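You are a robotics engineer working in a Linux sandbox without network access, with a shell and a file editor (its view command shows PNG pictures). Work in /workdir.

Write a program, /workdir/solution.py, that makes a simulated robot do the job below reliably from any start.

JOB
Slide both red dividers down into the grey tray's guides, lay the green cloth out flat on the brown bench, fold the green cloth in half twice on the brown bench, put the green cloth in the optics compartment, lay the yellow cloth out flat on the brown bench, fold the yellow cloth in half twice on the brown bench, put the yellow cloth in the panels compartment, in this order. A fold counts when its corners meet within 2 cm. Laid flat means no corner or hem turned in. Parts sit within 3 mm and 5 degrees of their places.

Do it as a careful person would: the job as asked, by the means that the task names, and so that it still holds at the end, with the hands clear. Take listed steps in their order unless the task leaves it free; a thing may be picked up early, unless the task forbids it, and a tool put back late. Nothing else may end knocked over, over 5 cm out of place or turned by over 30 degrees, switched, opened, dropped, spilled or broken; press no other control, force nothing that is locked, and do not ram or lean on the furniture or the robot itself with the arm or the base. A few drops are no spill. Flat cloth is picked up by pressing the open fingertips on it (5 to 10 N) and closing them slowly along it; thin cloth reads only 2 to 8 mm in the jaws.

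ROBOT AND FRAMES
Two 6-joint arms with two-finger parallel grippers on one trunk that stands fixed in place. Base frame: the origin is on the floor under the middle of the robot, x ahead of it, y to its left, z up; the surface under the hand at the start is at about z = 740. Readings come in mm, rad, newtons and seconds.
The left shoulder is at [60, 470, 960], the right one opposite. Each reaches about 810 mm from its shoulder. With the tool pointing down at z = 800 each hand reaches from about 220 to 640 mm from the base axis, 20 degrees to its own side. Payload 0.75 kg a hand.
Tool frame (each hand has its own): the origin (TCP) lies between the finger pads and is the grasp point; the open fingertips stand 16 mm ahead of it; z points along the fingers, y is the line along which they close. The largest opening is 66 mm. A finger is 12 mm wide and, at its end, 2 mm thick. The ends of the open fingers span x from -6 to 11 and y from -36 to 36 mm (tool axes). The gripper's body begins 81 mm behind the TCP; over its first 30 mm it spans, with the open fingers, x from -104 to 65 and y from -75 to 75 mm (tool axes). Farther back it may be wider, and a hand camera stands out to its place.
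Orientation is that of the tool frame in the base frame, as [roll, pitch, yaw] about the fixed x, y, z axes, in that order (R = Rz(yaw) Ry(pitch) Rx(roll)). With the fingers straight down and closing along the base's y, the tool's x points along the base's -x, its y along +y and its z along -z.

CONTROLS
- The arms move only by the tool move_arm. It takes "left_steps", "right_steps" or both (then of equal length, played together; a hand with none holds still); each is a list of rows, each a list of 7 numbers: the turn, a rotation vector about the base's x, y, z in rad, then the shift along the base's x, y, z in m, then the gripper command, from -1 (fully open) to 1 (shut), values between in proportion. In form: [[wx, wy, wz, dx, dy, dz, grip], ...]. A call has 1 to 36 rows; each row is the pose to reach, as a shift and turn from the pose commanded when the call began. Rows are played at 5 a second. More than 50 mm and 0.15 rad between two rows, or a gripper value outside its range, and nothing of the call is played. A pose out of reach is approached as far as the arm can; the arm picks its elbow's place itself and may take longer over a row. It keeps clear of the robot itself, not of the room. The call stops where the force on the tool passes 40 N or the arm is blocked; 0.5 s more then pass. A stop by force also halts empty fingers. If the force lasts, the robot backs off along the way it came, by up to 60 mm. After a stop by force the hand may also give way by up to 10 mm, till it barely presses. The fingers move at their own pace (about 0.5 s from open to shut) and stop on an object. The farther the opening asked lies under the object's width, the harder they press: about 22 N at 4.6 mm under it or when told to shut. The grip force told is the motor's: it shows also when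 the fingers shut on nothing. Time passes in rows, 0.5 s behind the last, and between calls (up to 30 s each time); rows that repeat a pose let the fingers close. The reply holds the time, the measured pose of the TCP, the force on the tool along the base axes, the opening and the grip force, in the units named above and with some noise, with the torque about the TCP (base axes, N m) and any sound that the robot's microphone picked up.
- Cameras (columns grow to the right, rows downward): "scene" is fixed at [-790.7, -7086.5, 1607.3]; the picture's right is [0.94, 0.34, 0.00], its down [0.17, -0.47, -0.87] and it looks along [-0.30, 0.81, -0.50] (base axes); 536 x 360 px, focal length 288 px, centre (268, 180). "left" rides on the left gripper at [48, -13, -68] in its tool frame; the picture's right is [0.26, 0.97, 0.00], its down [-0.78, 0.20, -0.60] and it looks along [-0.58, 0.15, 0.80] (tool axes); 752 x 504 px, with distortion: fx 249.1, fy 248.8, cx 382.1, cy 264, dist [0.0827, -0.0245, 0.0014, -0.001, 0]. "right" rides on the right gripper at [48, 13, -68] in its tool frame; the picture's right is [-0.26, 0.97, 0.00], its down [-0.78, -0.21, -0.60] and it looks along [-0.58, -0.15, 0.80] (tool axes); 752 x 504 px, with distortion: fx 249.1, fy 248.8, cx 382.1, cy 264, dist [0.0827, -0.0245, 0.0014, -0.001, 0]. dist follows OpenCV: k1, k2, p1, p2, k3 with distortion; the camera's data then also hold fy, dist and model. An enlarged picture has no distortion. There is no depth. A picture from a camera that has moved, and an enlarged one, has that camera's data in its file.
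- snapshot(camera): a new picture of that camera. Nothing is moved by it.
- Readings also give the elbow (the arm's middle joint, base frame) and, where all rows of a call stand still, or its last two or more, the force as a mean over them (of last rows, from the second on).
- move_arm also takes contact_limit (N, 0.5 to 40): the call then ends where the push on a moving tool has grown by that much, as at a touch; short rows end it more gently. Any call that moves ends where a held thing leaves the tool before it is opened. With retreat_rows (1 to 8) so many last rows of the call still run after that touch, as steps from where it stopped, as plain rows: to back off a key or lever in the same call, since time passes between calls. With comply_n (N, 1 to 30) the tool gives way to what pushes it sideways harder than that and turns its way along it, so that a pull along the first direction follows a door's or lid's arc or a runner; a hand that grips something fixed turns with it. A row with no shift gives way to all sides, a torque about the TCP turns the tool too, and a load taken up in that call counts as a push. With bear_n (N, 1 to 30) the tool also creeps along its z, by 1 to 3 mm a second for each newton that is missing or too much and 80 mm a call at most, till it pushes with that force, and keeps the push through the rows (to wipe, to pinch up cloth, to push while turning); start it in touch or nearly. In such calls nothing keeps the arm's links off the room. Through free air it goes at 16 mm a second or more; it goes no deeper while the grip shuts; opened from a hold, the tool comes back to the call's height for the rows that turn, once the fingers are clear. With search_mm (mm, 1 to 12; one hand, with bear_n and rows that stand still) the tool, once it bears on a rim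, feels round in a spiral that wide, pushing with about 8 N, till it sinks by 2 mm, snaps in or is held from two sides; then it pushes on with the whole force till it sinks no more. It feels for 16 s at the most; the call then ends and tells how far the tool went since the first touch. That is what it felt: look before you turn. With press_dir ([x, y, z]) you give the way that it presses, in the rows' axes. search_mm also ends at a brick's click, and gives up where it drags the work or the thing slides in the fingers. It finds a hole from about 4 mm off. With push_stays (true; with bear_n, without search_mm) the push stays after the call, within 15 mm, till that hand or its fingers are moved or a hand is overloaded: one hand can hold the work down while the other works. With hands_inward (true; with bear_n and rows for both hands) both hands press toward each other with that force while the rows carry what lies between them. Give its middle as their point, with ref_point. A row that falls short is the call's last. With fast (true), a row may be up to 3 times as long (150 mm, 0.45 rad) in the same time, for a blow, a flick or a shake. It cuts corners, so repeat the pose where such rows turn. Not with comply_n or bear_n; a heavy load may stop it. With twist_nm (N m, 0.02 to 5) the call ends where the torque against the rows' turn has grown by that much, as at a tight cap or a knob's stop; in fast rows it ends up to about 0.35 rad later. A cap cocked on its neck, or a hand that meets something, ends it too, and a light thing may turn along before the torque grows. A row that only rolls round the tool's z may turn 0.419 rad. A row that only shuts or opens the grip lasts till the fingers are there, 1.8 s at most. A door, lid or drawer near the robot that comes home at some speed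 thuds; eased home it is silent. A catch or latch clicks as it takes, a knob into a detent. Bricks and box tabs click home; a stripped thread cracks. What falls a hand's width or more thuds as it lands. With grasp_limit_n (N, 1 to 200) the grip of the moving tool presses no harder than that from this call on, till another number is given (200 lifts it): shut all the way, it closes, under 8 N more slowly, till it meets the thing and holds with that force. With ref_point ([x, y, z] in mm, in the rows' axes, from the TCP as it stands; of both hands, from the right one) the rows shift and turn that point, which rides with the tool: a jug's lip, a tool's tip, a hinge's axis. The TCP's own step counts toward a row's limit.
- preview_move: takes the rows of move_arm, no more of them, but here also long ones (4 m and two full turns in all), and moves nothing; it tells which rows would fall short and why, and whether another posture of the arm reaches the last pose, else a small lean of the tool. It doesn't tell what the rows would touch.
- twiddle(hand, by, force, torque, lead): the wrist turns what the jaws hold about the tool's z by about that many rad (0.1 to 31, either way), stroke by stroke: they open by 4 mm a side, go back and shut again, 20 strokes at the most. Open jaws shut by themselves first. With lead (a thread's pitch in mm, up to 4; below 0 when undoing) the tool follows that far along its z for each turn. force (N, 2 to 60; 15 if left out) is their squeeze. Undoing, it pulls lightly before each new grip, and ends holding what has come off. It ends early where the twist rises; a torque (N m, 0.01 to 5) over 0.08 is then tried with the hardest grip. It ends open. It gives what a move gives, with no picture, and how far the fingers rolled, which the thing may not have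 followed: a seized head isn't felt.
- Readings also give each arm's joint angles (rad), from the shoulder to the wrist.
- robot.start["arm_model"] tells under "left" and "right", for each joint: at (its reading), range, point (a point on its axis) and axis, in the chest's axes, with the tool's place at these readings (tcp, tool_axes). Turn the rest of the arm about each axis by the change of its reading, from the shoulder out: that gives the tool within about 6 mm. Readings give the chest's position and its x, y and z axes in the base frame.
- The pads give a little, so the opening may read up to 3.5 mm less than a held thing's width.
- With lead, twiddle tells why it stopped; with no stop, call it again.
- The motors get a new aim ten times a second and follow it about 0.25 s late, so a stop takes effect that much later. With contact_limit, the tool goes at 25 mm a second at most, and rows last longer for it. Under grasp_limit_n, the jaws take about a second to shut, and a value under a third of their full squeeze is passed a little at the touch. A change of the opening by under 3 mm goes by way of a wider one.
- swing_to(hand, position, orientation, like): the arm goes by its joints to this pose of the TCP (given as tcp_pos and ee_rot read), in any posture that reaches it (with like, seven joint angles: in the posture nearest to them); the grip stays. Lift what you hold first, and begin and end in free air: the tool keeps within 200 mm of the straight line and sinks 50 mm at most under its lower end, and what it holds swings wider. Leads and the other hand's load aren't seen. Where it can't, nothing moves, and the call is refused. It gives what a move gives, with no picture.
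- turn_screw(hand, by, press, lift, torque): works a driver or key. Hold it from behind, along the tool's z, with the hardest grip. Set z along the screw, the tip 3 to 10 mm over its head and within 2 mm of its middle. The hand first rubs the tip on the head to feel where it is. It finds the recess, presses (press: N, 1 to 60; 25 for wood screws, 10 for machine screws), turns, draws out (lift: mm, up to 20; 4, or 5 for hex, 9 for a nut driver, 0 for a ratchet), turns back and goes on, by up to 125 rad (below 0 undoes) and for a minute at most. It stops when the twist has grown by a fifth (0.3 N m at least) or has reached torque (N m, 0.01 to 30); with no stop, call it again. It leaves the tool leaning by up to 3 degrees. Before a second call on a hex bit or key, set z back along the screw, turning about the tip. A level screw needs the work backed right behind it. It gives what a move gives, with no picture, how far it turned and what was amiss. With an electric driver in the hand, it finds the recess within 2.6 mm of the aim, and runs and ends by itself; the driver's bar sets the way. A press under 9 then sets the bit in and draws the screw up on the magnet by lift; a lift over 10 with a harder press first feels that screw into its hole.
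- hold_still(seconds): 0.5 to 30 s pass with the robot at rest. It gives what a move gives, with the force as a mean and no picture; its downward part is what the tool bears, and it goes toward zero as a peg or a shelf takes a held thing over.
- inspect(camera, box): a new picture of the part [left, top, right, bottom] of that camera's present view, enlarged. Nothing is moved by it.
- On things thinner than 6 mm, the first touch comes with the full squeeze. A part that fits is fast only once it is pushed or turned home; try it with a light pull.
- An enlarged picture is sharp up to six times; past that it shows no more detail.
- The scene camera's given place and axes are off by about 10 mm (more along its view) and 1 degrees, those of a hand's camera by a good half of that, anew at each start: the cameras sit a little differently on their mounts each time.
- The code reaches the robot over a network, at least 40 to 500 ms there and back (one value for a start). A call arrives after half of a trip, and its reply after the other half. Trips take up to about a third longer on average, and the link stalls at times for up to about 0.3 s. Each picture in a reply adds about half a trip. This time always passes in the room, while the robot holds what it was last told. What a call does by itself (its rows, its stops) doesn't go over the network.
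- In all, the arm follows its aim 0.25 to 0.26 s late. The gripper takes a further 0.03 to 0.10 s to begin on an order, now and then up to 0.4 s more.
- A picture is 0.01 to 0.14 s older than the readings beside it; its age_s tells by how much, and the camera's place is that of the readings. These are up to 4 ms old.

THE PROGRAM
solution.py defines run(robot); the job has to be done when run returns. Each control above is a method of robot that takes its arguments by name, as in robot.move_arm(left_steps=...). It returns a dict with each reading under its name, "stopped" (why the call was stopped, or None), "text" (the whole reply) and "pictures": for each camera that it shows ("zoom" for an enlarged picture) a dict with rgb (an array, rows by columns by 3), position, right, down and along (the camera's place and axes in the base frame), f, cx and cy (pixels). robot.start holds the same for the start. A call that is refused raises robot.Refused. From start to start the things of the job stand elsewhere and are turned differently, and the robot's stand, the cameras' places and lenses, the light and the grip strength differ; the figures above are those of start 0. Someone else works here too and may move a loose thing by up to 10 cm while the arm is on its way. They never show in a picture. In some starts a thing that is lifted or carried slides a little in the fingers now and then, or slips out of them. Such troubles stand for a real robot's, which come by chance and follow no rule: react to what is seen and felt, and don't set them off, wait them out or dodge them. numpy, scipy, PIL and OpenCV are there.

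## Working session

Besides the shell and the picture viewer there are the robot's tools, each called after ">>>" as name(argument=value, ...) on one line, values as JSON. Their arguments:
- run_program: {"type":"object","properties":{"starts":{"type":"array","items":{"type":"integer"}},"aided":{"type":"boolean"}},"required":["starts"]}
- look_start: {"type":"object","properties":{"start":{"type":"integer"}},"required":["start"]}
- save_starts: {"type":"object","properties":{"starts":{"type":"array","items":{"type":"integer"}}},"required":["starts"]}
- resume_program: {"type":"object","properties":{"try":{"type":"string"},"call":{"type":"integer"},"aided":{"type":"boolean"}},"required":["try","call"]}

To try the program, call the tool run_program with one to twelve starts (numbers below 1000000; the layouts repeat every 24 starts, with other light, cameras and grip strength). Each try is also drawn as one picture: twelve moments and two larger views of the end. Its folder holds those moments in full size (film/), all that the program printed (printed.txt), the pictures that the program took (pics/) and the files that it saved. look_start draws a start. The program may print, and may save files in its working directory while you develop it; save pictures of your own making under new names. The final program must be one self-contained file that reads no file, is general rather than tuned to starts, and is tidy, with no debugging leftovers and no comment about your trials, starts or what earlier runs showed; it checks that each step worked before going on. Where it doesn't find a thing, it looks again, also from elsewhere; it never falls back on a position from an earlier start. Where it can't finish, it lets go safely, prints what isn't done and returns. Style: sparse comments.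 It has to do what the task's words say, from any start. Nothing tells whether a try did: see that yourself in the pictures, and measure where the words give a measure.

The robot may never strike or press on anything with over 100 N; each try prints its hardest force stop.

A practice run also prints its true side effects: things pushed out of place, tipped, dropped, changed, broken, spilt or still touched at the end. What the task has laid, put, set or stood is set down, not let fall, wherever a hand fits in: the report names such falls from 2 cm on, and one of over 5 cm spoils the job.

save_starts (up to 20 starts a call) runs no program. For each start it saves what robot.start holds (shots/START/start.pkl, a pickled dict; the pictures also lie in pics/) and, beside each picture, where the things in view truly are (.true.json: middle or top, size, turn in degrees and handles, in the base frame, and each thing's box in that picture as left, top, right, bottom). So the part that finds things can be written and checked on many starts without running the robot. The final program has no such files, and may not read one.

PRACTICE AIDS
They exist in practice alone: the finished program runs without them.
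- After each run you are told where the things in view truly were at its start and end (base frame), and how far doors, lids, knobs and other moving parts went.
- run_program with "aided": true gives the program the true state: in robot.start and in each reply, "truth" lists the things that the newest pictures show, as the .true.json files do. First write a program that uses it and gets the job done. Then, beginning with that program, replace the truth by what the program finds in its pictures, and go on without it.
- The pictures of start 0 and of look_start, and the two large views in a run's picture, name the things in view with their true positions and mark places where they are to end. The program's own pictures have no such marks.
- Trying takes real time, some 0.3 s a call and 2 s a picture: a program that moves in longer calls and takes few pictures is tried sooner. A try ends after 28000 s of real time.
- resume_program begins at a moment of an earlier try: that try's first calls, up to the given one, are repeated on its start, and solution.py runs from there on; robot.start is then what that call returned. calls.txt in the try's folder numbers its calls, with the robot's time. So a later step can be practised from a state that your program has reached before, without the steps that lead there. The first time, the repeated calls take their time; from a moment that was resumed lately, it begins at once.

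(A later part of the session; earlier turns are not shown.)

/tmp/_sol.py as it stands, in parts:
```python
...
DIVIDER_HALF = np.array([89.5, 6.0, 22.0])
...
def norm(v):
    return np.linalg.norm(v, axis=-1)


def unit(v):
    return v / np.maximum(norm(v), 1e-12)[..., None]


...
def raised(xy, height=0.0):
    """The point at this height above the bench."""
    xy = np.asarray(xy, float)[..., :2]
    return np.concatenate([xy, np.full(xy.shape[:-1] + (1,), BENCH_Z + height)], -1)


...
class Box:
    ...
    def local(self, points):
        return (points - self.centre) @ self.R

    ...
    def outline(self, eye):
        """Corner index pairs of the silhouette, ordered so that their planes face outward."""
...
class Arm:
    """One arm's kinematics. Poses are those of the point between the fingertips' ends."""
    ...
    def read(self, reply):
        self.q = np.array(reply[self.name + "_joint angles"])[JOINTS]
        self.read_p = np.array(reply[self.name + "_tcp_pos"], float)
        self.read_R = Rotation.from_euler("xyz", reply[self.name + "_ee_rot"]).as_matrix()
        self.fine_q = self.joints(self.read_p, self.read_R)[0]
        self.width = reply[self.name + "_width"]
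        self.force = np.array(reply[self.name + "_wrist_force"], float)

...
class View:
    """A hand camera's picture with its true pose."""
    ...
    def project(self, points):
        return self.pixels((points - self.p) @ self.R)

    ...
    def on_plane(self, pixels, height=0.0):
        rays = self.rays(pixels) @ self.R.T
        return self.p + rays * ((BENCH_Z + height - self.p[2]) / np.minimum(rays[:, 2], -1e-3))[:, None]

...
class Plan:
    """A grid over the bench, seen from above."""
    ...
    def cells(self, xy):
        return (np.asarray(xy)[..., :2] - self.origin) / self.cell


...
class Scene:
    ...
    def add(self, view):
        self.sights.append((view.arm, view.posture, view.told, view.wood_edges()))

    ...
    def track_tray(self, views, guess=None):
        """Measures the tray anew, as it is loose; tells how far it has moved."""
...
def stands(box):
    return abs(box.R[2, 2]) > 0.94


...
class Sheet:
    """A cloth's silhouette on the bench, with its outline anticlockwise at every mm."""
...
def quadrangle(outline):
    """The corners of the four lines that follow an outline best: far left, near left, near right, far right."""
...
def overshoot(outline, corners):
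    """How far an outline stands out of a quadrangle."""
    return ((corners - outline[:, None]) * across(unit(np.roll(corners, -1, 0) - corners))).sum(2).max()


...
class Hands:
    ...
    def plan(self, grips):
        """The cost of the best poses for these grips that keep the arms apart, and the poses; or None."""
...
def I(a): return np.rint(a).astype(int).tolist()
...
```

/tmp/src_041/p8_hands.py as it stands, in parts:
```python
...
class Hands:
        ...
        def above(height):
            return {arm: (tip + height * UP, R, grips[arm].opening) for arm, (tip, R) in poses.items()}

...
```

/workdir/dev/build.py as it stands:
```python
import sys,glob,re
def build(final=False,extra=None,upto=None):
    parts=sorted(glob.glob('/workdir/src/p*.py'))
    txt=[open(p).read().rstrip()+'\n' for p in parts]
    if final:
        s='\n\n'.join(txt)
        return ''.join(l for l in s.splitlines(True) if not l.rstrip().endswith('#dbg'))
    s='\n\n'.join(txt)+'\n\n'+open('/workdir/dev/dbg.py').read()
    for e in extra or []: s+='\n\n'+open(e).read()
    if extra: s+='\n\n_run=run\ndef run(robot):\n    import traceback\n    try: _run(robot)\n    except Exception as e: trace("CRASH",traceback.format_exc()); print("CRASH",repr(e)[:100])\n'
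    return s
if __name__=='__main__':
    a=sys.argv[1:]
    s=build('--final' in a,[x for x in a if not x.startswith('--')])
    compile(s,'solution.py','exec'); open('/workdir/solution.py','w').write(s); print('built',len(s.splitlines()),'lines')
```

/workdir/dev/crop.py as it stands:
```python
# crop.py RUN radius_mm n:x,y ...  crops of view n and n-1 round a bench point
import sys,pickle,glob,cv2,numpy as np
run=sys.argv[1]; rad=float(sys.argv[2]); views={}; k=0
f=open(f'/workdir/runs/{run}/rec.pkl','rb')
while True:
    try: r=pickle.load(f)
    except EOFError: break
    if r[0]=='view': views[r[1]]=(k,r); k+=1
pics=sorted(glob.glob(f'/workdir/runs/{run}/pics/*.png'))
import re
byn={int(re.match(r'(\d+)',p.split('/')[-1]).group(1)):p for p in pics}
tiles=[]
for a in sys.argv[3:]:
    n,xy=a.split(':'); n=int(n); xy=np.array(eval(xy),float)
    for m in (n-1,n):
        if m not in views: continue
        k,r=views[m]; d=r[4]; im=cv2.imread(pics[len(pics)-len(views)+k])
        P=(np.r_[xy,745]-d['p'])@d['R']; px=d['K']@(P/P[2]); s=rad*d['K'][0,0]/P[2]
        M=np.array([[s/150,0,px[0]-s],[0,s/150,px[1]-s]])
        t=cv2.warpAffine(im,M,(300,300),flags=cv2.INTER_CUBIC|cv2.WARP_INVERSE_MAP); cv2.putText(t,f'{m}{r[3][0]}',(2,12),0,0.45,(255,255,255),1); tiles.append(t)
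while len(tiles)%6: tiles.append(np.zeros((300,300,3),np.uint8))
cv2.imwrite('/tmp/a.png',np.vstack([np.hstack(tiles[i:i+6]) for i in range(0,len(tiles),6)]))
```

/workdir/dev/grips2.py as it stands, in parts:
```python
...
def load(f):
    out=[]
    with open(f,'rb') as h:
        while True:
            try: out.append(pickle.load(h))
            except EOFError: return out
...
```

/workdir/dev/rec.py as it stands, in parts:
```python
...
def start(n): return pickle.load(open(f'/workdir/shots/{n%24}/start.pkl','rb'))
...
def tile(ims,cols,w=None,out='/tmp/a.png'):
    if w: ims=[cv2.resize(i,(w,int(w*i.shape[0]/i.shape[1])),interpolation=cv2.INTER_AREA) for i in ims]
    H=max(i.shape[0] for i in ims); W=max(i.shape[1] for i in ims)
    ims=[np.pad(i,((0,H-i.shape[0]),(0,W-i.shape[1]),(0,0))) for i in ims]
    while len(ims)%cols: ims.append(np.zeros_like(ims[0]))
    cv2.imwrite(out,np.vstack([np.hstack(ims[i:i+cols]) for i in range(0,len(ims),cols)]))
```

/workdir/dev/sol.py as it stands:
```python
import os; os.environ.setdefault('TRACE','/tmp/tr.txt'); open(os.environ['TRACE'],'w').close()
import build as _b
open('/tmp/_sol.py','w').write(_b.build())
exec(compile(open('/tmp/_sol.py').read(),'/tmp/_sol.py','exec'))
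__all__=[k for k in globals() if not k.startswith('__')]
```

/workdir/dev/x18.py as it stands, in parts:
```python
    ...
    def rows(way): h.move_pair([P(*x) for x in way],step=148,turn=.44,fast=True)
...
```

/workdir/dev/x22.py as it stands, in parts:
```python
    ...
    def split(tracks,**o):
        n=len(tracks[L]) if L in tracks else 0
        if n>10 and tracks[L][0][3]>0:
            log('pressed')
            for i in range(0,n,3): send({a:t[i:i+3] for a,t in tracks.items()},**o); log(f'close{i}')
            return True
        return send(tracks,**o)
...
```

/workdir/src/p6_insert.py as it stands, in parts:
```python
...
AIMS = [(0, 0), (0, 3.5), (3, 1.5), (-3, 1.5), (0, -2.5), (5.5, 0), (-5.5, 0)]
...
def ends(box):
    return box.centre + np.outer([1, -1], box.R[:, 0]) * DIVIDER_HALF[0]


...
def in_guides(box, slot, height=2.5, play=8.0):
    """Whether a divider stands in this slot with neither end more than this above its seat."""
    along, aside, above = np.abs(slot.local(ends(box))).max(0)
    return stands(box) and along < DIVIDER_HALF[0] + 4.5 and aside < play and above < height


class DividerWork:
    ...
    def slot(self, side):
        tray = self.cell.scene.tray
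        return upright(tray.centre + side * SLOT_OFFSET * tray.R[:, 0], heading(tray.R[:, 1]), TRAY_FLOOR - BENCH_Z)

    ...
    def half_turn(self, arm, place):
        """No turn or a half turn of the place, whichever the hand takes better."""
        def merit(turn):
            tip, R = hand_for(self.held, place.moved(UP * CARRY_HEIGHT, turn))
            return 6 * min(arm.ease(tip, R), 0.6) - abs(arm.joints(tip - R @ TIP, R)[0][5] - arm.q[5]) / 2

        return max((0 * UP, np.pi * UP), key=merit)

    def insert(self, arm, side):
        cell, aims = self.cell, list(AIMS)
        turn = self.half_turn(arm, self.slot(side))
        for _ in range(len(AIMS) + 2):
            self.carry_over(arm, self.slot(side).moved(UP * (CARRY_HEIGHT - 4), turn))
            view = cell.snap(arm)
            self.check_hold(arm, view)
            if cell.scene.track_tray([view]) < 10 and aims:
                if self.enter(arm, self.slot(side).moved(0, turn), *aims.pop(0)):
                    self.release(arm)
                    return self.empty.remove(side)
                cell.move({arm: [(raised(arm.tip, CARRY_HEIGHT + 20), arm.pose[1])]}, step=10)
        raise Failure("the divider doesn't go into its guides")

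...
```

```bash
cd /workdir && python3 - <<'E'
def sub(f,a,b):
    s=open(f).read(); assert s.count(a)==1,(f,a,s.count(a)); open(f,'w').write(s.replace(a,b))
sub('src/p6_insert.py','''    along, aside, above = np.abs(slot.local(ends(box))).max(0)
    return stands(box) and along < DIVIDER_HALF[0] + 4.5 and aside < play and above < height
''','''    along, aside, above = slot.local(ends(box)).T
    return stands(box) and abs(along).max() < DIVIDER_HALF[0] + 4.5 and abs(aside).max() < play and above.max() < height
''')
sub('src/p6_insert.py','''        cell, aims = self.cell, list(AIMS)
        turn = self.half_turn(arm, self.slot(side))
        for _ in range(len(AIMS) + 2):
''','''        """Tries the aims in turn. A slanted grip is less exact and gives up soon, to take the divider anew."""
        cell, aims = self.cell, AIMS[:2 if abs(self.held.R[2, 0]) > 0.35 else None]
        turn = self.half_turn(arm, self.slot(side))
        for _ in range(len(aims) + 2):
            if not aims:
                break
''')
sub('src/p6_insert.py','''            if cell.scene.track_tray([view]) < 10 and aims:''','''            if cell.scene.track_tray([view]) < 10:''')
E
for r in 30 37 40 46; do echo "== $r"; grep -E "look |RES|FAIL|pair [0-9]|hang |laid|apart" runs/098_start$r/out.txt | sed -e 's/np.float64(\([^)]*\))/\1/g' -e 's/, /,/g' | awk '/look /{printf "\n%s %s %s ",$2,$5,$7; for(i=8;i<=NF;i++) if($i=="gaps"){ printf "g%s %s %s %s %s",$(i+1),$(i+2),$(i+3),$(i+4),$(i+5)}; next} /pair /{ printf " | pair %s",$5; if ($0 ~ /,32.0,/) printf " HEM"; next} /hang /{printf " | hang"; next} /laid (-)?1/{printf " %s",$5; next} /RES|FAIL/{ $1="";$2="";$3=""; printf " |%s",substr($0,1,75); next}' | sed -e 's/\[\[.*\]\]//' | cut -c1-200; echo; done
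```

```text
== 30

c69 yellow 0.237 g[ 2.3 107.4 7.6 7.9]
c84 yellow 0.220 g[ 1.6 17.2 14.6 19.5]
c87 green 0.275 g[ 7.5 8.6 2.3 19.2] | hang
c101 green 0.443 g[24.2 15.5 13.6 5.1]  | pair 0.39 1.0
c122 green 0.420 g[ 4.3 23.2 1.9 37.8] | hang
c136 green 0.407 g[39.4 0.7 41.2 27.3]  | pair 0.77 1.0
c152 green 0.934 g[10.2 21.4 6.1 29.5]  | pair 0.77 HEM -1.0
c178 green 0.978 g[ 1.5 14. 10.6 3.5] | pair 1.25 HEM -1.0
c199 green 1.006 g[ 4.4 15.1 4.8 4.9]
c207 green 1.012 g[4.4 8.8 4.2 5. ] |   RES flat dt 10 z [13,2,1,8] open 0.99 top 13.0
c227 green 0.511 g[2.5 3.2 4.4 5.5]  |   RES F1 L[9,-12,11] R[-3,2,7]
c247 green 0.257 g[10.5 1.1 4. 1.7]  |   RES F2 max 25 pairs [11. 12.] open 0.26 top 18.0
c268 green 0.243 g[2.4 7.3 5.7 1.4]  |   RES stow max 15 pairs [7. 8.] open 0.24 top 34.0 [14,7]
c271 yellow 0.218 g[ 1.4 16.7 15. 20.7] | hang
c287 yellow 0.267 g[17.7 3.8 3.2 0.5]  | pair 0.29 1.0
c307 yellow 0.248 g[19.1 34. 43.5 12.6]  | hang
c321 yellow 0.321 g[14.3 9.5 14.5 18.4]  | pair 0.32 1.0
c340 yellow 0.747 g[ 6.2 6.8 15.8 1.8] | pair 1.37 HEM 1.0
c360 yellow 0.731 g[10.3 1.2 15. 7. ] | pair 0.38 1.0
c385 yellow 0.622 g[12.8 4.2 20.9 20.3]  | pair 0.68 1.0
c408 yellow 0.482 g[13.4 11.1 3. 5.5]  | pair 0.45 1.0
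c426 yellow 0.369 g[ 7.4 0.1 3.3 21.7] | hang
c442 yellow 0.360 g[ 15.4 16. 15.3 110.8] | pair 0.48 1.0
c460 yellow 0.484 g[15.5 8.7 7.4 1.1]  | hang
c474 yellow 0.291 g[ 5. 71.8 8.5 1.6] | pair 0.71 1.0
c491 yellow 0.579 g[ 1.8 5.9 13.7 1.9] | pair 0.4 1.0
c512 yellow 0.596 g[31.8 4.3 5. 15.6]  | pair 0.16 1.0
c539 yellow 0.451 g[ 8. 11.5 0.9 39.2] | pair 0.29 1.0
c556 yellow 0.814 g[ 3.5 4.6 20.7 15.1] | pair 1.11 HEM -1.0
c576 yellow 0.989 g[ 8.7 0.2 10.2 2.6]
c585 yellow 1.018 g[6.2 2.6 8.7 0.4] 
c593 yellow 1.007 g[7. 2.1 9.1 1.2]  |   RES flat dt 13 z [12,1,4,1] open 0.98 top 12.0
c612 yellow 0.500 g[ 1.6 5.2 5.5 17.8] |   RES undone 1 max 268 pairs [ 6. 12.] open 0.5 top 28.0 L[-2,-6,0] R[3,11 | pair 0.47 1.0
c629 yellow 0.748 g[6.5 8.4 1.4 5.1]  | pair 1.33 HEM -1.0
c652 yellow 0.986 g[4. 0.9 1.4 4.2] 
c661 yellow 1.015 g[3.8 0.3 0.9 3.5]  |   RES flat dt 14 z [2,9,1,12] open 0.98 top 12.0
c680 yellow 0.508 g[ 5.3 3.5 1.1 14.6] |   RES undone 1 max 263 pairs [ 5. 21.] open 0.51 top 18.0 L[-1,2,5] R[13,1 | pair 0.69 1.0
c696 yellow 0.753 g[7.4 5.6 2.5 7.2]  | pair 1.42 HEM -1.0
c718 yellow 0.827 g[7.9 0.5 7.8 5.2]  | pair 1.35 HEM -1.0 |   FAIL the yellow cloth doesn't stay folded < run

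== 37

c84 yellow 0.241 g[ 2.8 64.1 6.2 11.3]
c97 yellow 0.173 g[ 9.6 8.7 0.1 48.3]
c100 green 0.271 g[11.8 18.5 21.9 21. ] | hang
c116 green 0.382 g[ 3.2 50.3 10.8 58.6] | hang
c131 green 0.305 g[15.7 32.1 4.6 44.4]  | pair 1.19 1.0
c153 green 0.292 g[ 0.9 21.9 36. 13.8] | pair 0.37 1.0
c179 green 0.178 g[ 7.3 0.8 8. 20.2] | pair 0.72 1.0
c205 green 0.420 g[1.4 8.1 3.3 0.5]  | pair 1.45 1.0
c224 green 0.847 g[5.9 3.8 4.6 5.4]  | pair 1.9 HEM -1.0
c244 green 0.950 g[6.8 9.4 3.4 0.7] 
c253 green 0.989 g[6.1 6.4 3. 0.5] 
c262 green 0.998 g[6. 6.3 2.7 0.2]  |   RES flat dt 9 z [1,2,9,1] open 0.98 top 11.0
c281 green 0.514 g[4.8 3.7 6.6 0.9]  |   RES F1 L[3,4,1] R[-24,-4,5]
c302 green 0.259 g[6.8 1.7 6.7 5.8]  |   RES F2 max 39 pairs [ 5. 12.] open 0.26 top 41.0
c321 green 0.231 g[ 3. 6.9 15. 4. |   RES stow max 35 pairs [4. 7.] open 0.23 top 58.0 [13,8]
c324 green 0.224 g[ 7.7 9.2 12.5 4.3] | hang
c340 green 0.204 g[ 1.4 10.5 4.8 13.5] | hang
c355 green 0.383 g[ 1.2 25.9 15.3 23. | pair 0.31 1.0
c376 green 0.634 g[ 9.6 4.9 20. 3.7] | pair 1.39 HEM |   FAIL the left hand doesn't hold the cloth < spread lay check_hold | hang
c396 green 0.381 g[ 6.1 17.3 7.3 10.1] | pair 0.4 1.0
c418 green 0.700 g[ 1.1 4.6 21. 1.1] | pair 1.22 HEM -1.0
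c440 green 0.840 g[2.2 6.4 3.4 9.2]  | pair 1.37 HEM -1.0
c462 green 0.844 g[8.6 4.1 7.2 4.7]  | pair 1.62 HEM 1.0
c480 green 0.980 g[ 7.4 3.9 13.8 0.8] | pair 2.13 HEM 1.0
c500 green 1.009 g[12.8 4. 11.8 0.9] 
c513 green 1.009 g[8.1 4.5 7.3 2.4]  |   RES flat dt 18 z [8,3,1,12] open 0.99 top 12.0
c535 green 0.260 g[ 4.7 18.8 4. 11.1] |   RES undone 1 max 160 pairs [16. 31.] open 0.23 top 30.0 L[53,1,138] R[69 | hang
c549 green 0.294 g[11.1 56.5 19.5 6.2]  | pair 0.33 1.0
c567 green 0.546 g[11.9 14.4 15. 0.4]  | pair 0.78 1.0 |   FAIL the green cloth doesn't stay folded < run

== 40

c85 yellow 0.291 g[13. 33. 23.4 3.5] 
c99 yellow 0.205 g[ 9.5 23.9 8.5 8.6]
c102 green 0.241 g[ 9.5 21.2 6. 1.4] | hang
c118 green 0.310 g[80.8 11.4 5.5 0.6]  | pair 0.45 |   FAIL the left hand doesn't hold the cloth < spread lay take check_hold
c146 green 0.302 g[26.2 26.8 17.9 2.3]  | pair 0.37 1.0
c168 green 0.288 g[ 2.3 36.2 2.2 16.1] | pair 0.23 1.0
c189 green 0.401 g[11.1 71.6 3.3 1.4]  | pair 0.34 1.0
c207 green 0.843 g[ 4.3 12.5 3.4 3.3] | pair 1.91 HEM -1.0
c230 green 0.981 g[ 0.7 9.8 18.2 4.1]
c238 green 0.994 g[ 0.6 5.4 20.8 3.4]
c246 green 0.989 g[ 0.8 5.5 19.1 4.3] | pair 2.22 HEM -1.0
c266 green 0.994 g[ 3.8 5.9 9.5 21.5]
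c279 green 0.962 g[ 2.8 8.3 4. 14.6]
c288 green 0.993 g[ 3.4 5.9 4. 15.4]
c296 green 0.958 g[ 3.3 7.1 3. 11.3] | pair 0.96 HEM 1.0
c314 green 0.996 g[ 3.4 8.1 22.9 1.2]
c322 green 0.982 g[ 3.7 5.8 23. 1.5]
c330 green 0.969 g[ 5.4 6.2 13.4 0.8] | pair 0.89 HEM -1.0
c366 green 0.972 g[ 3.9 6.5 5.6 20.7]
c379 green 0.971 g[ 4.8 5.5 2.7 14.9]
c388 green 0.994 g[ 4.3 4. 2.1 15.6]
c396 green 0.988 g[ 4.8 4.8 2. 15.3] | pair 1.92 HEM 1.0
c416 green 0.854 g[ 3.8 23.2 4.5 2.8] | pair 1.21 HEM 1.0
c436 green 0.843 g[ 5.5 25.5 4.5 3.3] | pair 0.66 1.0
c454 green 0.827 g[ 1.3 25.2 3.9 0.6] | pair 2.09 HEM -1.0
c476 green 0.802 g[21.9 9.3 0.5 2.8]  | pair 0.45 1.0
c492 green 0.879 g[ 2.8 14.4 27.1 10.5] | pair 1.91 HEM -1.0
c515 green 0.839 g[14.4 2.7 7.7 19.4]  | pair 0.81 1.0 |   FAIL the green cloth doesn't stay folded < run

== 46

c77 yellow 0.179 g[50.2 4.8 5.1 38.6] 
c90 yellow 0.209 g[8.3 8.9 7.1 0.6] 
c93 green 0.297 g[12.6 36.5 39.6 10.9]  | hang
c108 green 0.432 g[ 9.9 24.4 10.7 58.4] | pair 0.24 1.0
c130 green 0.381 g[ 25.6 11. 112.7 10.2] | pair 0.55 1.0
c149 green 0.793 g[13.1 18.4 25. 8.5]  | pair 0.24 1.0
c167 green 0.712 g[0.5 6.5 1.2 3.3]  | pair 1.7 HEM -1.0
c187 green 0.979 g[20.7 5.5 5.7 5.8] 
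c196 green 0.992 g[19.9 5.1 3. 5. ]
c204 green 0.982 g[16.7 4.8 2.9 7.6]  | pair 2.25 HEM 1.0
c222 green 0.993 g[ 4.1 20.5 8.4 6.
c232 green 1.018 g[ 2.8 17.5 6.9 6.8]
c245 green 1.014 g[ 3.2 16.3 6.9 6.2]
c253 green 1.006 g[ 4. 15.4 5.5 7. | pair 0.8 HEM 1.0
c273 green 1.010 g[ 0.9 7. 6.3 16.2]
c286 green 0.989 g[ 0.9 5.3 9.2 17.5]
c296 green 1.012 g[ 0.2 5.1 4.5 16.7]
c304 green 1.003 g[ 1.1 4.7 6.2 15. | pair 1.04 HEM 1.0
c323 green 1.009 g[11.1 3.5 17.6 5.8] 
c336 green 1.003 g[ 6. 3.9 13.5 6.6]
c349 green 0.997 g[ 6.9 3.3 13. 6.5] | pair 0.94 HEM 1.0
c367 green 1.012 g[3.7 7.6 5.6 8.7] 
c376 green 1.029 g[3.7 7.8 4.2 7.9] 
c389 green 1.019 g[4.5 7. 6.1 7.8]  |   RES flat dt 7 z [1,1,12,1] open 0.99 top 12.0
c406 green 0.503 g[3.1 6.9 5.1 5.1]  |   RES F1 L[1,-2,7] R[1,-4,0] |   FAIL the way is out of the left arm's reach < second_fold release move
c427 green 0.385 g[10.3 7.8 24. 0.3]  |   RES undone 2 max 209 pairs [33. 58.] open 0.38 top 36.0 L[-19,-55,2] R[- | pair 0.09 1.0
c445 green 0.269 g[21.2 8.9 26.1 5.5]  | hang
c461 green 0.166 g[ 2.4 11.6 13.4 48.6] | hang |   FAIL the green cloth doesn't stay folded < run
```

```bash
cd /workdir/dev && cat > t21.py <<'E'
import sol, rec, glob, re, pickle, numpy as np, os, cv2
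from sol import *
G=vars(sol); data=[]
for d in sorted(glob.glob('/workdir/runs/*/out.txt')):
    run=d.split('/')[-2]
    if int(run[:3])<50: continue
    L=open(d).read().splitlines(); want=[]
    for i,l in enumerate(L[:-1]):
        m=re.search(r' c(\d+) .*look (\w+) area ([\d.]+)',l)
        if not m or 'truth [[' not in L[i+1]: continue
        t=np.array(eval(re.search(r'(\[\[.*\]\])',L[i+1]).group(1)),float); D=np.sort(norm(t[:,None]-t)[np.triu_indices(4,1)]); a=float(m.group(3))
        if 0.42<a<0.6 and D[1]<50 and D[2]>200: want.append((1,int(m.group(1)),m.group(2),t))
        elif 0.2<a<0.31 and D[-1]<60: want.append((2,int(m.group(1)),m.group(2),t))
    if not want: continue
    V=[r for r in rec.load(run) if r[0]=='view']
    P=sorted([p for p in glob.glob(f'/workdir/runs/{run}/pics/*.png') if not os.path.basename(p).startswith('000') and 'scene' not in os.path.basename(p)],key=lambda p:int(os.path.basename(p).split('_')[0]))
    if len(P)<len(V): print(run,'pics?'); continue
    P=P[-len(V):]; S=rec.start(int(run.split('start')[1]))
    for kind,n,colour,t in want:
        views=[]
        for r,p in zip(V,P):
            if r[1] in (n-1,n):
                v=View.__new__(View); a=Arm(r[3],S); a.mount=r[4]['mount']; v.known_masks=None; v.arm=a; v.file=p
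                for k,x in r[4].items(): setattr(v,k,x)
                v.rgb=cv2.imread(p)[...,::-1].copy(); views.append(v); meta=r
        if len(views)!=2: continue
        try: sh=Sheet(views,colour,Box([0,-2000,0],np.eye(3),[1,1,1]),t[:,:2].mean(0),reach=300)
        except Failure: continue
        data.append(dict(kind=kind,run=run,n=n,colour=colour,t=t,outline=sh.outline,cover=sh.cover,views=[(v.file,v.K,v.dist,v.p,v.R) for v in views]))
pickle.dump(data,open('/workdir/dev/folds.pkl','wb')); print(len(data),sum(d['kind']==1 for d in data))
E
time python3 t21.py 2>&1 | tail
```

```text
85 52
real	0m13.227s
user	0m12.420s
sys	0m0.799s
```

```bash
cd /workdir/dev && cat > t22.py <<'E'
import sol,pickle,numpy as np
from sol import *
data=pickle.load(open('folds.pkl','rb')); seen=set(); rows=[]
def extremes(outline):
    q=quadrangle(outline); c=q.mean(0)
    return q,np.array([outline[np.argmax((outline-k)@unit(unit(k-q[i-1])+unit(k-q[(i+1)%4])))] for i,k in enumerate(q)])
for d in data:
    if d['kind']!=1: continue
    t=d['t']; key=tuple((t//3).ravel())
    if key in seen: continue
    seen.add(key)
    o=np.argsort(-t[:,1]); a,b=(t[sorted(k,key=lambda i:t[i,2])] for k in (o[:2],o[2:]))
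    q,e=extremes(d['outline']); sides=norm(np.roll(q,-1,0)-q); es=norm(np.roll(e,-1,0)-e); gaps=norm(d['outline'][:,None]-q).min(0)
    rows.append((max(norm(a[1]-a[0]),norm(b[1]-b[0])),f"{d['run']:14s}{d['n']:4d} L{str(I(a[1]-a[0])):14s} R{str(I(b[1]-b[0])):14s} cov {d['cover']:.3f} sides {I(sides)} ext {I(es)} gaps {I(gaps)} diag {norm(q[0]-q[2])-norm(q[1]-q[3]):.0f} os {overshoot(d['outline'],q):.0f}"))
for r in sorted(rows): print(f"{r[0]:3.0f}",r[1].replace(', ',','))
E
python3 t22.py
```

```text
  4 090_start7     383 L[2,-3,2]     R[-1,-1,3]    cov 0.508 sides [130,269,131,262] ext [121,267,127,250] gaps [10,3,4,3] diag -4 os 2
  5 090_start7     221 L[0,-3,4]     R[0,-3,0]     cov 0.468 sides [113,270,120,261] ext [129,267,119,246] gaps [1,5,6,4] diag -3 os 22
  5 090_start4     249 L[0,3,2]      R[3,1,4]      cov 0.504 sides [132,262,130,262] ext [120,258,126,253] gaps [11,5,4,2] diag -7 os 1
  6 089_start1     160 L[-2,-6,1]    R[0,-3,1]     cov 0.507 sides [131,267,131,263] ext [115,263,119,255] gaps [11,4,5,9] diag 7 os 1
  7 095_start12     22 L[-1,-3,0]    R[-1,7,1]     cov 0.519 sides [132,270,132,264] ext [116,265,127,262] gaps [11,4,6,0] diag 3 os 1
  7 098_start46    406 L[1,-2,7]     R[1,-4,0]     cov 0.503 sides [131,264,129,261] ext [125,257,120,258] gaps [2,7,5,5] diag 2 os 2
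  8 081_start12     29 L[-3,-3,0]    R[0,7,4]      cov 0.509 sides [131,271,130,257] ext [126,265,126,255] gaps [1,6,6,1] diag 2 os 4
  8 090_start11    642 L[1,2,2]      R[1,4,7]      cov 0.514 sides [130,267,131,265] ext [128,266,121,260] gaps [1,5,3,7] diag -2 os 4
 10 090_start4     402 L[3,1,2]      R[-4,9,1]     cov 0.500 sides [120,271,136,260] ext [122,265,124,257] gaps [2,6,5,5] diag -9 os 6
 10 064_start3     346 L[0,0,1]      R[-9,3,4]     cov 0.507 sides [136,259,127,266] ext [128,253,123,262] gaps [4,5,3,5] diag -7 os 2
 10 068_start12     29 L[-6,4,1]     R[1,10,3]     cov 0.505 sides [131,271,131,259] ext [119,266,119,244] gaps [9,5,7,11] diag -0 os 2
 11 090_start11    488 L[9,5,3]      R[-2,-5,0]    cov 0.510 sides [132,265,130,262] ext [129,260,125,256] gaps [2,5,6,2] diag -2 os 4
 11 090_start7     536 L[2,-8,7]     R[2,-5,2]     cov 0.514 sides [130,267,131,265] ext [127,266,129,260] gaps [1,4,6,1] diag 4 os 4
 11 080_start1      22 L[-4,1,5]     R[5,6,8]      cov 0.493 sides [138,268,117,259] ext [123,261,120,248] gaps [10,8,4,2] diag 5 os 10
 11 089_start1      35 L[6,-1,6]     R[6,5,8]      cov 0.496 sides [134,263,124,261] ext [130,257,124,252] gaps [3,3,5,4] diag 15 os 5
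 11 069_start1      22 L[5,3,7]      R[4,7,8]      cov 0.506 sides [128,265,130,264] ext [127,259,129,259] gaps [1,6,4,2] diag 2 os 5
 12 098_start30    612 L[-2,-6,0]    R[3,11,3]     cov 0.500 sides [129,267,131,260] ext [125,264,118,242] gaps [2,6,5,18] diag 1 os 4
 12 054_start4      37 L[6,-3,10]    R[1,-5,0]     cov 0.507 sides [128,257,132,271] ext [129,253,129,265] gaps [3,1,1,5] diag -6 os 4
 12 090_start7     644 L[0,-10,7]    R[1,-6,1]     cov 0.507 sides [131,266,129,262] ext [127,266,124,257] gaps [2,2,4,4] diag 6 os 2
 14 079_start1      22 L[5,6,8]      R[4,11,8]     cov 0.490 sides [137,274,115,257] ext [122,266,122,243] gaps [8,11,6,0] diag 9 os 14
 14 088_start3      40 L[0,4,1]      R[3,13,5]     cov 0.514 sides [133,270,131,258] ext [120,265,126,255] gaps [6,7,5,1] diag -1 os 4
 14 087_start1      22 L[-1,11,4]    R[1,12,8]     cov 0.521 sides [134,274,131,262] ext [117,269,126,255] gaps [9,9,7,3] diag -3 os 3
 16 064_start9     259 L[8,-1,3]     R[13,0,9]     cov 0.507 sides [130,257,130,271] ext [128,250,129,267] gaps [5,0,3,4] diag 1 os 4
 17 064_start3     191 L[15,4,6]     R[-2,-5,4]    cov 0.513 sides [134,260,129,268] ext [129,258,129,265] gaps [3,2,0,4] diag -8 os 5
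 17 064_start3     630 L[10,-3,2]    R[14,-3,9]    cov 0.502 sides [128,259,130,267] ext [126,253,127,263] gaps [3,3,1,5] diag -5 os 3
 19 098_start30    227 L[9,-12,11]   R[-3,2,7]     cov 0.511 sides [132,265,128,266] ext [128,263,126,257] gaps [2,3,4,6] diag 7 os 3
 19 064_start3     510 L[-4,0,10]    R[16,7,8]     cov 0.491 sides [125,258,131,263] ext [116,251,127,259] gaps [6,4,5,3] diag 0 os 3
 20 070_start3      29 L[-5,-11,2]   R[1,18,8]     cov 0.518 sides [131,276,133,258] ext [123,273,119,256] gaps [1,9,4,10] diag -9 os 3
 20 091_start3      30 L[-19,-5,5]   R[5,0,8]      cov 0.507 sides [136,272,128,255] ext [127,254,118,245] gaps [3,11,8,12] diag -8 os 2
 21 098_start30    680 L[-1,2,5]     R[13,12,12]   cov 0.508 sides [132,262,129,268] ext [127,262,113,262] gaps [5,3,0,14] diag -3 os 2
 22 082_start3      22 L[0,10,2]     R[4,20,7]     cov 0.520 sides [130,276,132,264] ext [120,273,118,259] gaps [5,6,4,10] diag -4 os 3
 25 098_start37    281 L[3,4,1]      R[-24,-4,5]   cov 0.514 sides [131,262,136,260] ext [124,260,129,256] gaps [4,4,7,1] diag 15 os 6
 26 066_start1      20 L[-20,-15,6]  R[4,15,9]     cov 0.506 sides [129,275,129,262] ext [121,257,129,258] gaps [1,19,2,1] diag -8 os 3
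 26 051_start4      31 L[16,-2,21]   R[15,-6,13]   cov 0.499 sides [127,261,127,269] ext [125,250,127,267] gaps [3,1,7,3] diag -2 os 3
 28 064_start1     238 L[-8,0,16]    R[27,-6,1]    cov 0.523 sides [128,262,142,266] ext [119,254,138,261] gaps [2,9,7,2] diag -0 os 3
 28 090_start7     784 L[-2,11,3]    R[-12,24,8]   cov 0.513 sides [131,279,132,262] ext [118,275,109,257] gaps [10,4,19,3] diag 10 os 2
 37 064_start9     413 L[17,1,3]     R[21,6,30]    cov 0.524 sides [132,258,136,271] ext [131,257,132,266] gaps [5,2,2,4] diag 4 os 5
```

```bash
cd /workdir/dev && cat > t23.py <<'E'
import sol,pickle,numpy as np
from sol import *
data=pickle.load(open('folds.pkl','rb')); seen=set(); rows=[]
def extremes(outline):
    q=quadrangle(outline); c=q.mean(0)
    return q,np.array([outline[np.argmax((outline-k)@unit(unit(k-q[i-1])+unit(k-q[(i+1)%4])))] for i,k in enumerate(q)])
for j,d in enumerate(data):
    if d['kind']!=2: continue
    t=d['t']; key=tuple((t//3).ravel())
    if key in seen: continue
    seen.add(key)
    t=t[np.argsort(t[:,2])]; D=norm(t[:,None]-t).max(); D2=norm(t[:,None,:2]-t[:,:2]).max()
    try: q,e=extremes(d['outline'])
    except Exception: continue
    sides=norm(np.roll(q,-1,0)-q); es=norm(np.roll(e,-1,0)-e); gaps=norm(d['outline'][:,None]-q).min(0)
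    rel=np.c_[t[:,:2]-q[1],t[:,2]]
    rows.append((D,f"{D2:3.0f} {j:2d} {d['run']:12s}{d['n']:4d} {str(I(rel)):52s} cov {d['cover']:.3f} sides {I(sides)} gaps {I(gaps)} dg {I([norm(q[0]-q[2]),norm(q[1]-q[3])])} os {overshoot(d['outline'],q):.0f}"))
for r in sorted(rows): print(f"{r[0]:3.0f}",r[1].replace(', ',','))
E
python3 t23.py
```

```text
  8   7  3 057_start4    28 [[-1,-2,1],[4,-3,2],[1,-1,6],[1,-8,6]]    cov 0.258 sides [131,133,134,130] gaps [4,4,3,2] dg [186,186] os 2
  8   8 42 081_start12   51 [[-1,-4,1],[1,-8,1],[-2,-12,1],[0,-10,3]] cov 0.256 sides [130,134,132,130] gaps [7,4,5,1] dg [189,183] os 3
  9   9 73 096_start12   27 [[-4,-4,1],[2,-9,1],[0,-12,1],[1,-9,3]]   cov 0.254 sides [131,136,136,125] gaps [16,3,5,2] dg [187,186] os 2
 10  10 54 089_start1   187 [[0,-5,2],[0,-9,3],[-2,-9,5],[2,0,7]]     cov 0.259 sides [129,136,134,130] gaps [3,4,2,3] dg [185,188] os 2
 10  10 75 097_start12   28 [[-1,-15,1],[0,-10,1],[-3,-5,2],[1,-14,3]] cov 0.260 sides [132,140,135,124] gaps [10,4,6,2] dg [188,187] os 3
 11  11 10 062_start4    36 [[-1,-8,1],[7,0,1],[2,-1,6],[3,0,6]]      cov 0.248 sides [131,125,134,126] gaps [1,6,1,0] dg [182,184] os 2
 12  11 12 062_start4    72 [[3,-7,1],[9,1,1],[1,-3,4],[0,-5,5]]      cov 0.252 sides [135,128,132,124] gaps [5,6,1,2] dg [184,184] os 3
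 12  12  9 062_start4    20 [[1,-8,1],[10,0,1],[2,-3,5],[3,-5,6]]     cov 0.250 sides [134,128,133,125] gaps [3,7,1,0] dg [183,185] os 2
 12  12 11 062_start4    54 [[3,-7,1],[12,1,1],[2,-2,6],[2,-4,6]]     cov 0.250 sides [136,127,132,124] gaps [4,6,2,1] dg [185,183] os 3
 16  15 13 062_start4    88 [[1,-9,1],[11,0,1],[1,-3,4],[-2,-8,5]]    cov 0.251 sides [134,130,133,122] gaps [4,5,2,2] dg [184,183] os 3
 16  16 51 088_start3    62 [[1,-8,2],[1,-4,3],[6,-4,4],[2,-19,7]]    cov 0.257 sides [136,130,134,128] gaps [3,6,3,2] dg [185,188] os 3
 16  15 56 090_start11  515 [[1,-13,1],[8,-5,2],[8,0,7],[4,-3,7]]     cov 0.253 sides [131,131,134,126] gaps [5,8,2,1] dg [185,185] os 4
 17  14 17 064_start3   370 [[0,-2,2],[-4,-5,5],[2,-3,5],[10,-8,14]]  cov 0.256 sides [131,131,131,131] gaps [2,4,5,2] dg [185,186] os 1
 20  19 20 064_start3   654 [[-1,-12,1],[14,0,2],[7,-14,2],[2,-12,12]] cov 0.255 sides [131,130,142,127] gaps [2,11,2,8] dg [176,198] os 1
 22  21 58 090_start11  670 [[1,-19,1],[2,-15,1],[5,0,1],[19,-9,8]]   cov 0.258 sides [132,134,137,125] gaps [5,6,2,1] dg [184,189] os 3
 24  24 44 082_start3    49 [[-1,-8,1],[4,-20,1],[4,-31,2],[-3,-13,5]] cov 0.268 sides [128,142,134,135] gaps [8,6,4,3] dg [191,191] os 4
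 24  11 49 087_start1    43 [[2,-14,1],[1,-5,4],[0,-4,5],[10,-6,22]]  cov 0.256 sides [133,130,134,129] gaps [4,5,5,3] dg [186,186] os 2
 24  24 63 090_start7   408 [[0,-9,1],[1,-13,2],[3,-1,5],[-4,-24,8]]  cov 0.263 sides [127,143,140,125] gaps [7,7,3,4] dg [185,192] os 2
 24   9 40 080_start1    42 [[1,-10,1],[0,-7,4],[7,-3,6],[9,-10,24]]  cov 0.260 sides [134,136,133,129] gaps [6,7,7,3] dg [190,186] os 2
 25  24 77 098_start30  247 [[-1,2,1],[0,-12,2],[3,-22,8],[1,-1,11]]  cov 0.257 sides [134,132,131,130] gaps [10,1,4,2] dg [191,182] os 5
 28  16 29 071_start1    23 [[0,-8,1],[3,-3,6],[14,-1,24],[4,0,24]]   cov 0.227 sides [128,117,132,117] gaps [1,6,1,2] dg [174,175] os 2
 35  34 82 098_start37  324 [[3,1,7],[5,-2,8],[15,-31,12],[4,-3,15]]  cov 0.275 sides [135,140,137,142] gaps [3,16,4,7] dg [170,219] os 14
 39  39 81 098_start37  302 [[-2,2,3],[-4,-3,3],[35,-5,8],[5,7,12]]   cov 0.259 sides [130,131,137,133] gaps [6,2,7,6] dg [193,182] os 2
 41  40 83 098_start37  340 [[-79,-104,1],[-78,-110,3],[-47,-128,10],[-75,-114,10]] cov 0.204 sides [115,134,116,112] gaps [1,11,5,14] dg [156,180] os 6
 43  42 24 066_start1    37 [[8,-50,0],[17,-10,1],[12,-8,7],[-9,-13,8]] cov 0.263 sides [149,146,127,121] gaps [18,15,7,4] dg [196,185] os 4
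```

```bash
cd /workdir/dev && cat > t24.py <<'E'
import sol,pickle,numpy as np,sys,cv2,rec
from sol import *
data=pickle.load(open('folds.pkl','rb'))
def mk(v):
    w=View.__new__(View); w.rgb=cv2.imread(v[0])[...,::-1].copy(); w.K,w.dist,w.p,w.R=v[1:]; return w
ims=[]
for a in sys.argv[1:]:
    run,n=a.split(':'); d=[d for d in data if d['run']==run and d['n']==int(n)][0]
    q=quadrangle(d['outline'])
    for k in ((1,2) if d['kind']==1 else (1,)):
        for v in d['views']:
            v=mk(v); plan=Plan(q[k]+unit(q.mean(0)-q[k])*25,50,1/3)
            px=v.project(raised(plan.xy,4)).astype(np.float32)
            im=cv2.remap(v.rgb[...,::-1],px[...,0],px[...,1],cv2.INTER_CUBIC)
            for p in d['t']:
                c=plan.cells(v.on_plane(v.project((p+[0,0,740])[None]),4)[0]); cv2.circle(im,tuple(int(x) for x in c),3,(255,0,0),1)
            im=np.ascontiguousarray(np.rot90(im[::-1],1)); cv2.putText(im,a,(2,12),0,0.4,(255,255,255),1); ims.append(im)
rec.tile(ims,4)
E
python3 t24.py 098_start30:227 098_start37:281 098_start30:680 098_start46:406
```

```text
(no output)
```

View /tmp/a.png

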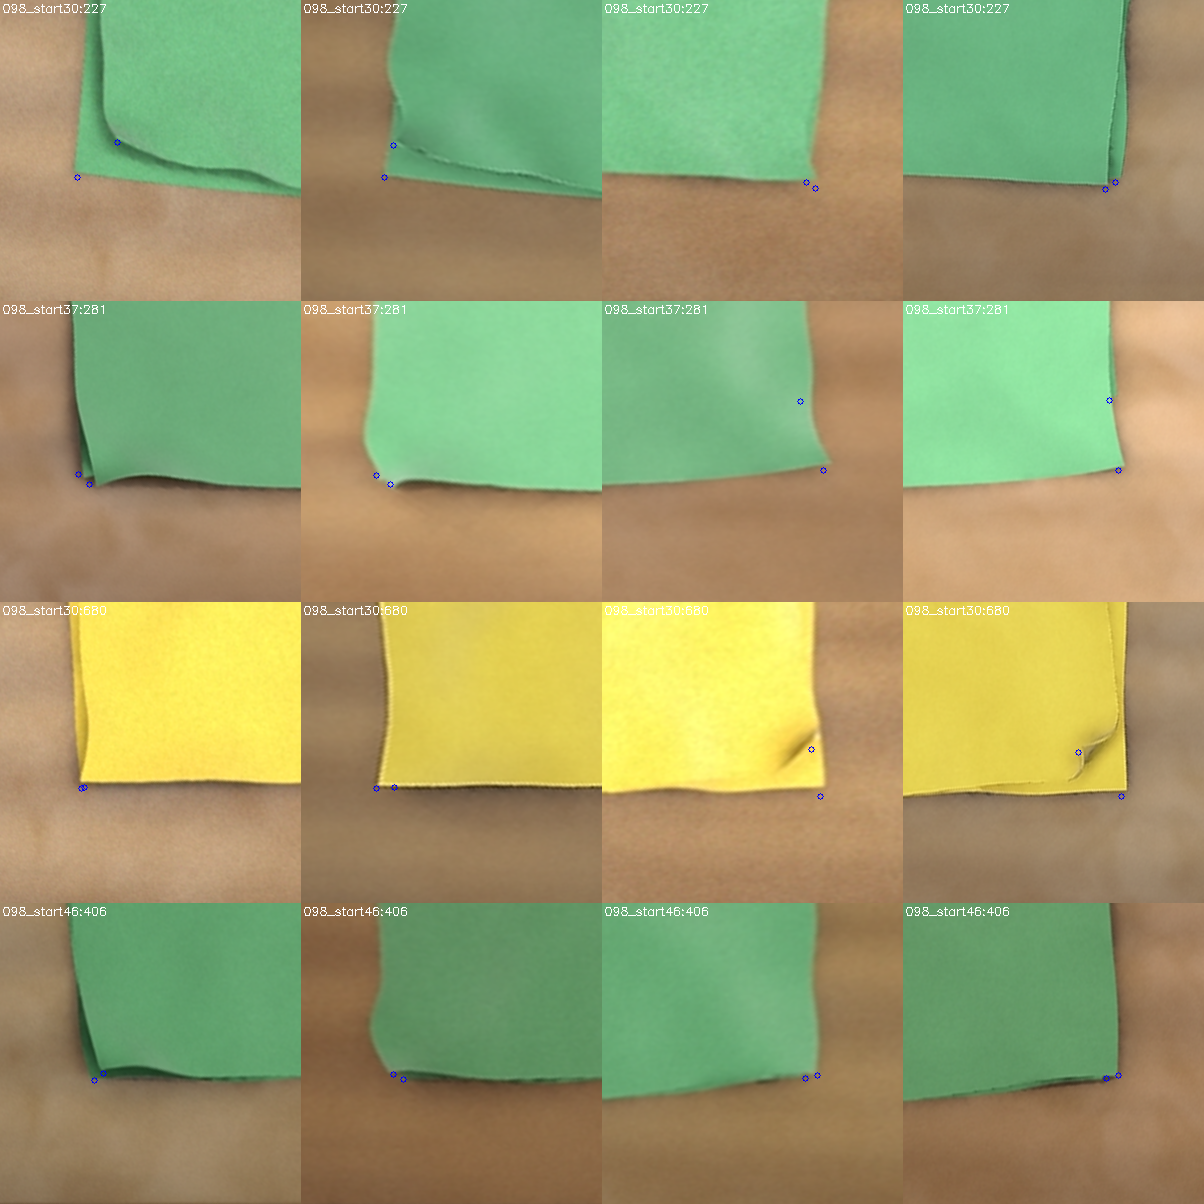

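```bash
cd /workdir && for r in 40 46; do grep -A1 -E "look green area (0\.9|1\.)" runs/098_start$r/out.txt | sed -e 's/np.float64(\([^)]*\))/\1/g' -e 's/, /,/g' -e 's/ r[0-9]*\]//' -e 's/sure.*gaps/gaps/' | grep -v "^--" | cut -c1-140 | head -34; done
```

```text
[424s c230 look green area 0.981 gaps [ 0.7  9.8 18.2  4.1] [[566,130],[304,129],[305,-128],[561,-134]]
[424s c230    truth [[322,-113,4],[557,-134,1],[565,130,7],[309,120,1]] 0.96 15.0
[440s c238 look green area 0.994 gaps [ 0.6  5.4 20.8  3.4] [[565,128],[304,131],[300,-130],[559,-135]]
[440s c238    truth [[321,-114,6],[557,-134,1],[565,128,7],[305,128,1]] 0.97 16.0
[457s c246 look green area 0.989 gaps [ 0.8  5.5 19.1  4.3] [[566,127],[304,130],[300,-129],[557,-136]]
[457s c246    truth [[319,-114,5],[553,-136,1],[566,127,7],[304,127,1]] 0.97 15.0
[487s c266 look green area 0.994 gaps [ 3.8  5.9  9.5 21.5] [[569,119],[307,135],[295,-129],[555,-140]]
[487s c266    truth [[523,-125,9],[295,-122,8],[305,131,2],[566,116,8]] 0.97 15.0
[516s c279 look green area 0.962 gaps [ 2.8  8.3  4.  14.6] [[569,109],[310,134],[302,-128],[555,-142]]
[516s c279    truth [[531,-128,8],[300,-124,8],[309,128,2],[568,105,8]] 0.94 14.0
[530s c288 look green area 0.993 gaps [ 3.4  5.9  4.  15.4] [[573,111],[312,133],[295,-133],[552,-145]]
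[530s c288    truth [[526,-131,6],[292,-127,8],[310,128,2],[571,107,8]] 0.96 14.0
[544s c296 look green area 0.958 gaps [ 3.3  7.1  3.  11.3] [[581,93],[323,125],[306,-135],[556,-156]]
[544s c296    truth [[536,-142,7],[304,-131,9],[321,119,3],[579,89,8]] 0.94 13.0
[575s c314 look green area 0.996 gaps [ 3.4  8.1 22.9  1.2] [[552,134],[283,126],[292,-131],[553,-126]]
[575s c314    truth [[319,-114,4],[554,-125,6],[552,131,4],[291,126,1]] 0.98 14.0
[592s c322 look green area 0.982 gaps [ 3.7  5.8 23.   1.5] [[552,135],[289,126],[295,-129],[553,-127]]
[592s c322    truth [[319,-112,5],[554,-126,6],[552,132,4],[293,125,1]] 0.96 15.0
[608s c330 look green area 0.969 gaps [ 5.4  6.2 13.4  0.8] [[549,134],[285,117],[297,-132],[547,-129]]
[608s c330    truth [[313,-119,6],[549,-129,5],[549,129,4],[289,116,0]] 0.94 15.0
[660s c366 look green area 0.972 gaps [ 3.9  6.5  5.6 20.7] [[551,152],[294,130],[317,-126],[579,-101]]
[660s c366    truth [[546,-91,8],[314,-120,15],[293,121,1],[549,148,8]] 0.95 15.0
[689s c379 look green area 0.971 gaps [ 4.8  5.5  2.7 14.9] [[551,152],[293,129],[327,-131],[581,-101]]
[689s c379    truth [[553,-91,4],[324,-126,12],[290,125,1],[551,146,8]] 0.95 14.0
[703s c388 look green area 0.994 gaps [ 4.3  4.   2.1 15.6] [[555,153],[294,129],[324,-135],[581,-101]]
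[703s c388    truth [[553,-92,4],[321,-132,5],[291,126,1],[553,149,8]] 0.97 14.0
[718s c396 look green area 0.988 gaps [ 4.8  4.8  2.  15.3] [[555,153],[294,129],[325,-135],[580,-99]]
[718s c396    truth [[552,-89,4],[321,-132,5],[291,126,1],[553,148,8]] 0.96 14.0
[371s c187 look green area 0.979 gaps [20.7  5.5  5.7  5.8] [[546,150],[291,165],[277,-93],[537,-112]]
[371s c187    truth [[533,-110,1],[273,-87,1],[290,160,18],[520,128,1]] 0.96 18.0
[386s c196 look green area 0.992 gaps [19.9  5.1  3.   5. ] [[545,149],[292,165],[270,-95],[535,-112]]
[386s c196    truth [[532,-112,1],[269,-95,1],[290,160,18],[521,128,1]] 0.97 18.0
[403s c204 look green area 0.982 gaps [16.7  4.8  2.9  7.6] [[539,146],[292,165],[270,-96],[537,-112]]
[403s c204    truth [[532,-112,1],[269,-95,1],[290,160,18],[518,128,1]] 0.96 18.0
[436s c222 look green area 0.993 gaps [ 4.1 20.5  8.4  6. ] [[559,169],[291,160],[299,-105],[550,-89]]
[436s c222    truth [[303,-102,7],[548,-75,9],[555,169,4],[314,142,15]] 0.96 15.0
[453s c232 look green area 1.018 gaps [ 2.8 17.5  6.9  6.8] [[552,174],[286,165],[294,-101],[554,-89]]
[453s c232    truth [[298,-99,7],[549,-76,9],[550,174,3],[307,147,12]] 0.99 13.0
[483s c245 look green area 1.014 gaps [ 3.2 16.3  6.9  6.2] [[552,174],[285,164],[295,-101],[553,-88]]
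[483s c245    truth [[299,-98,8],[549,-75,9],[550,174,3],[297,152,21]] 0.99 21.0
[501s c253 look green area 1.006 gaps [ 4.  15.4  5.5  7. ] [[553,175],[286,163],[296,-98],[553,-88]]
[501s c253    truth [[298,-95,7],[549,-75,9],[550,174,2],[298,151,21]] 0.98 21.0
[540s c273 look green area 1.010 gaps [ 0.9  7.   6.3 16.2] [[548,169],[287,139],[317,-123],[578,-89]]
[540s c273    truth [[317,-121,1],[292,138,1],[548,171,5],[567,-70,1]] 0.98 21.0
[570s c286 look green area 0.989 gaps [ 0.9  5.3  9.2 17.5] [[550,169],[289,137],[317,-126],[571,-84]]
[570s c286    truth [[318,-121,1],[292,137,1],[548,171,5],[559,-55,1]] 0.97 19.0
[588s c296 look green area 1.012 gaps [ 0.2  5.1  4.5 16.7] [[544,175],[281,147],[314,-119],[570,-83]]
[588s c296    truth [[314,-117,1],[283,146,1],[543,177,5],[553,-60,1]] 0.99 13.0
[604s c304 look green area 1.003 gaps [ 1.1  4.7  6.2 15. ] [[544,175],[281,147],[314,-120],[567,-79]]
[604s c304    truth [[315,-117,1],[283,146,1],[543,177,5],[550,-57,1]] 0.98 13.0
[638s c323 look green area 1.009 gaps [11.1  3.5 17.6  5.8] [[569,166],[302,180],[293,-83],[555,-93]]
[638s c323    truth [[544,-91,14],[558,155,9],[301,179,1],[312,-65,14]] 0.98 14.0
[668s c336 look green area 1.003 gaps [ 6.   3.9 13.5  6.6] [[565,166],[302,180],[295,-83],[556,-94]]
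[668s c336    truth [[544,-91,14],[560,160,8],[301,179,1],[303,-72,20]] 0.98 20.0
[694s c349 look green area 0.997 gaps [ 6.9  3.3 13.   6.5] [[566,166],[302,180],[296,-82],[551,-94]]
[694s c349    truth [[546,-94,3],[560,160,8],[301,179,1],[303,-71,20]] 0.98 20.0
[728s c367 look green area 1.012 gaps [3.7 7.6 5.6 8.7] [[544,178],[279,166],[291,-99],[550,-82]]
[728s c367    truth [[292,-96,1],[282,159,1],[536,173,17],[551,-71,1]] 0.99 17.0
[743s c376 look green area 1.029 gaps [3.7 7.8 4.2 7.9] [[542,184],[276,170],[293,-96],[553,-81]]
[743s c376    truth [[293,-94,1],[278,162,1],[536,179,13],[554,-73,1]] 1.0 13.0
[773s c389 look green area 1.019 gaps [4.5 7.  6.1 7.8] [[543,184],[277,169],[293,-97],[552,-77]]
[773s c389    truth [[293,-94,1],[280,164,1],[536,179,12],[552,-70,1]] 0.99 12.0
```

```bash
cd /workdir && python3 dev/crop.py 098_start40 45 230:315,-115 246:315,-115 266:530,-125 296:536,-140 314:315,-115 330:313,-119 366:555,-95 396:555,-95 && cp /tmp/a.png /tmp/b.png && python3 dev/crop.py 098_start46 45 187:525,130 204:525,130 222:305,148 253:298,151 273:567,-70 304:555,-62 323:308,-68 349:303,-71 367:536,173 && python3 -c "
import cv2,numpy as np
cv2.imwrite('/tmp/a.png',cv2.resize(np.vstack([cv2.imread('/tmp/b.png'),cv2.imread('/tmp/a.png')]),None,fx=.8,fy=.8,interpolation=cv2.INTER_AREA))"
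```

```text
(no output)
```

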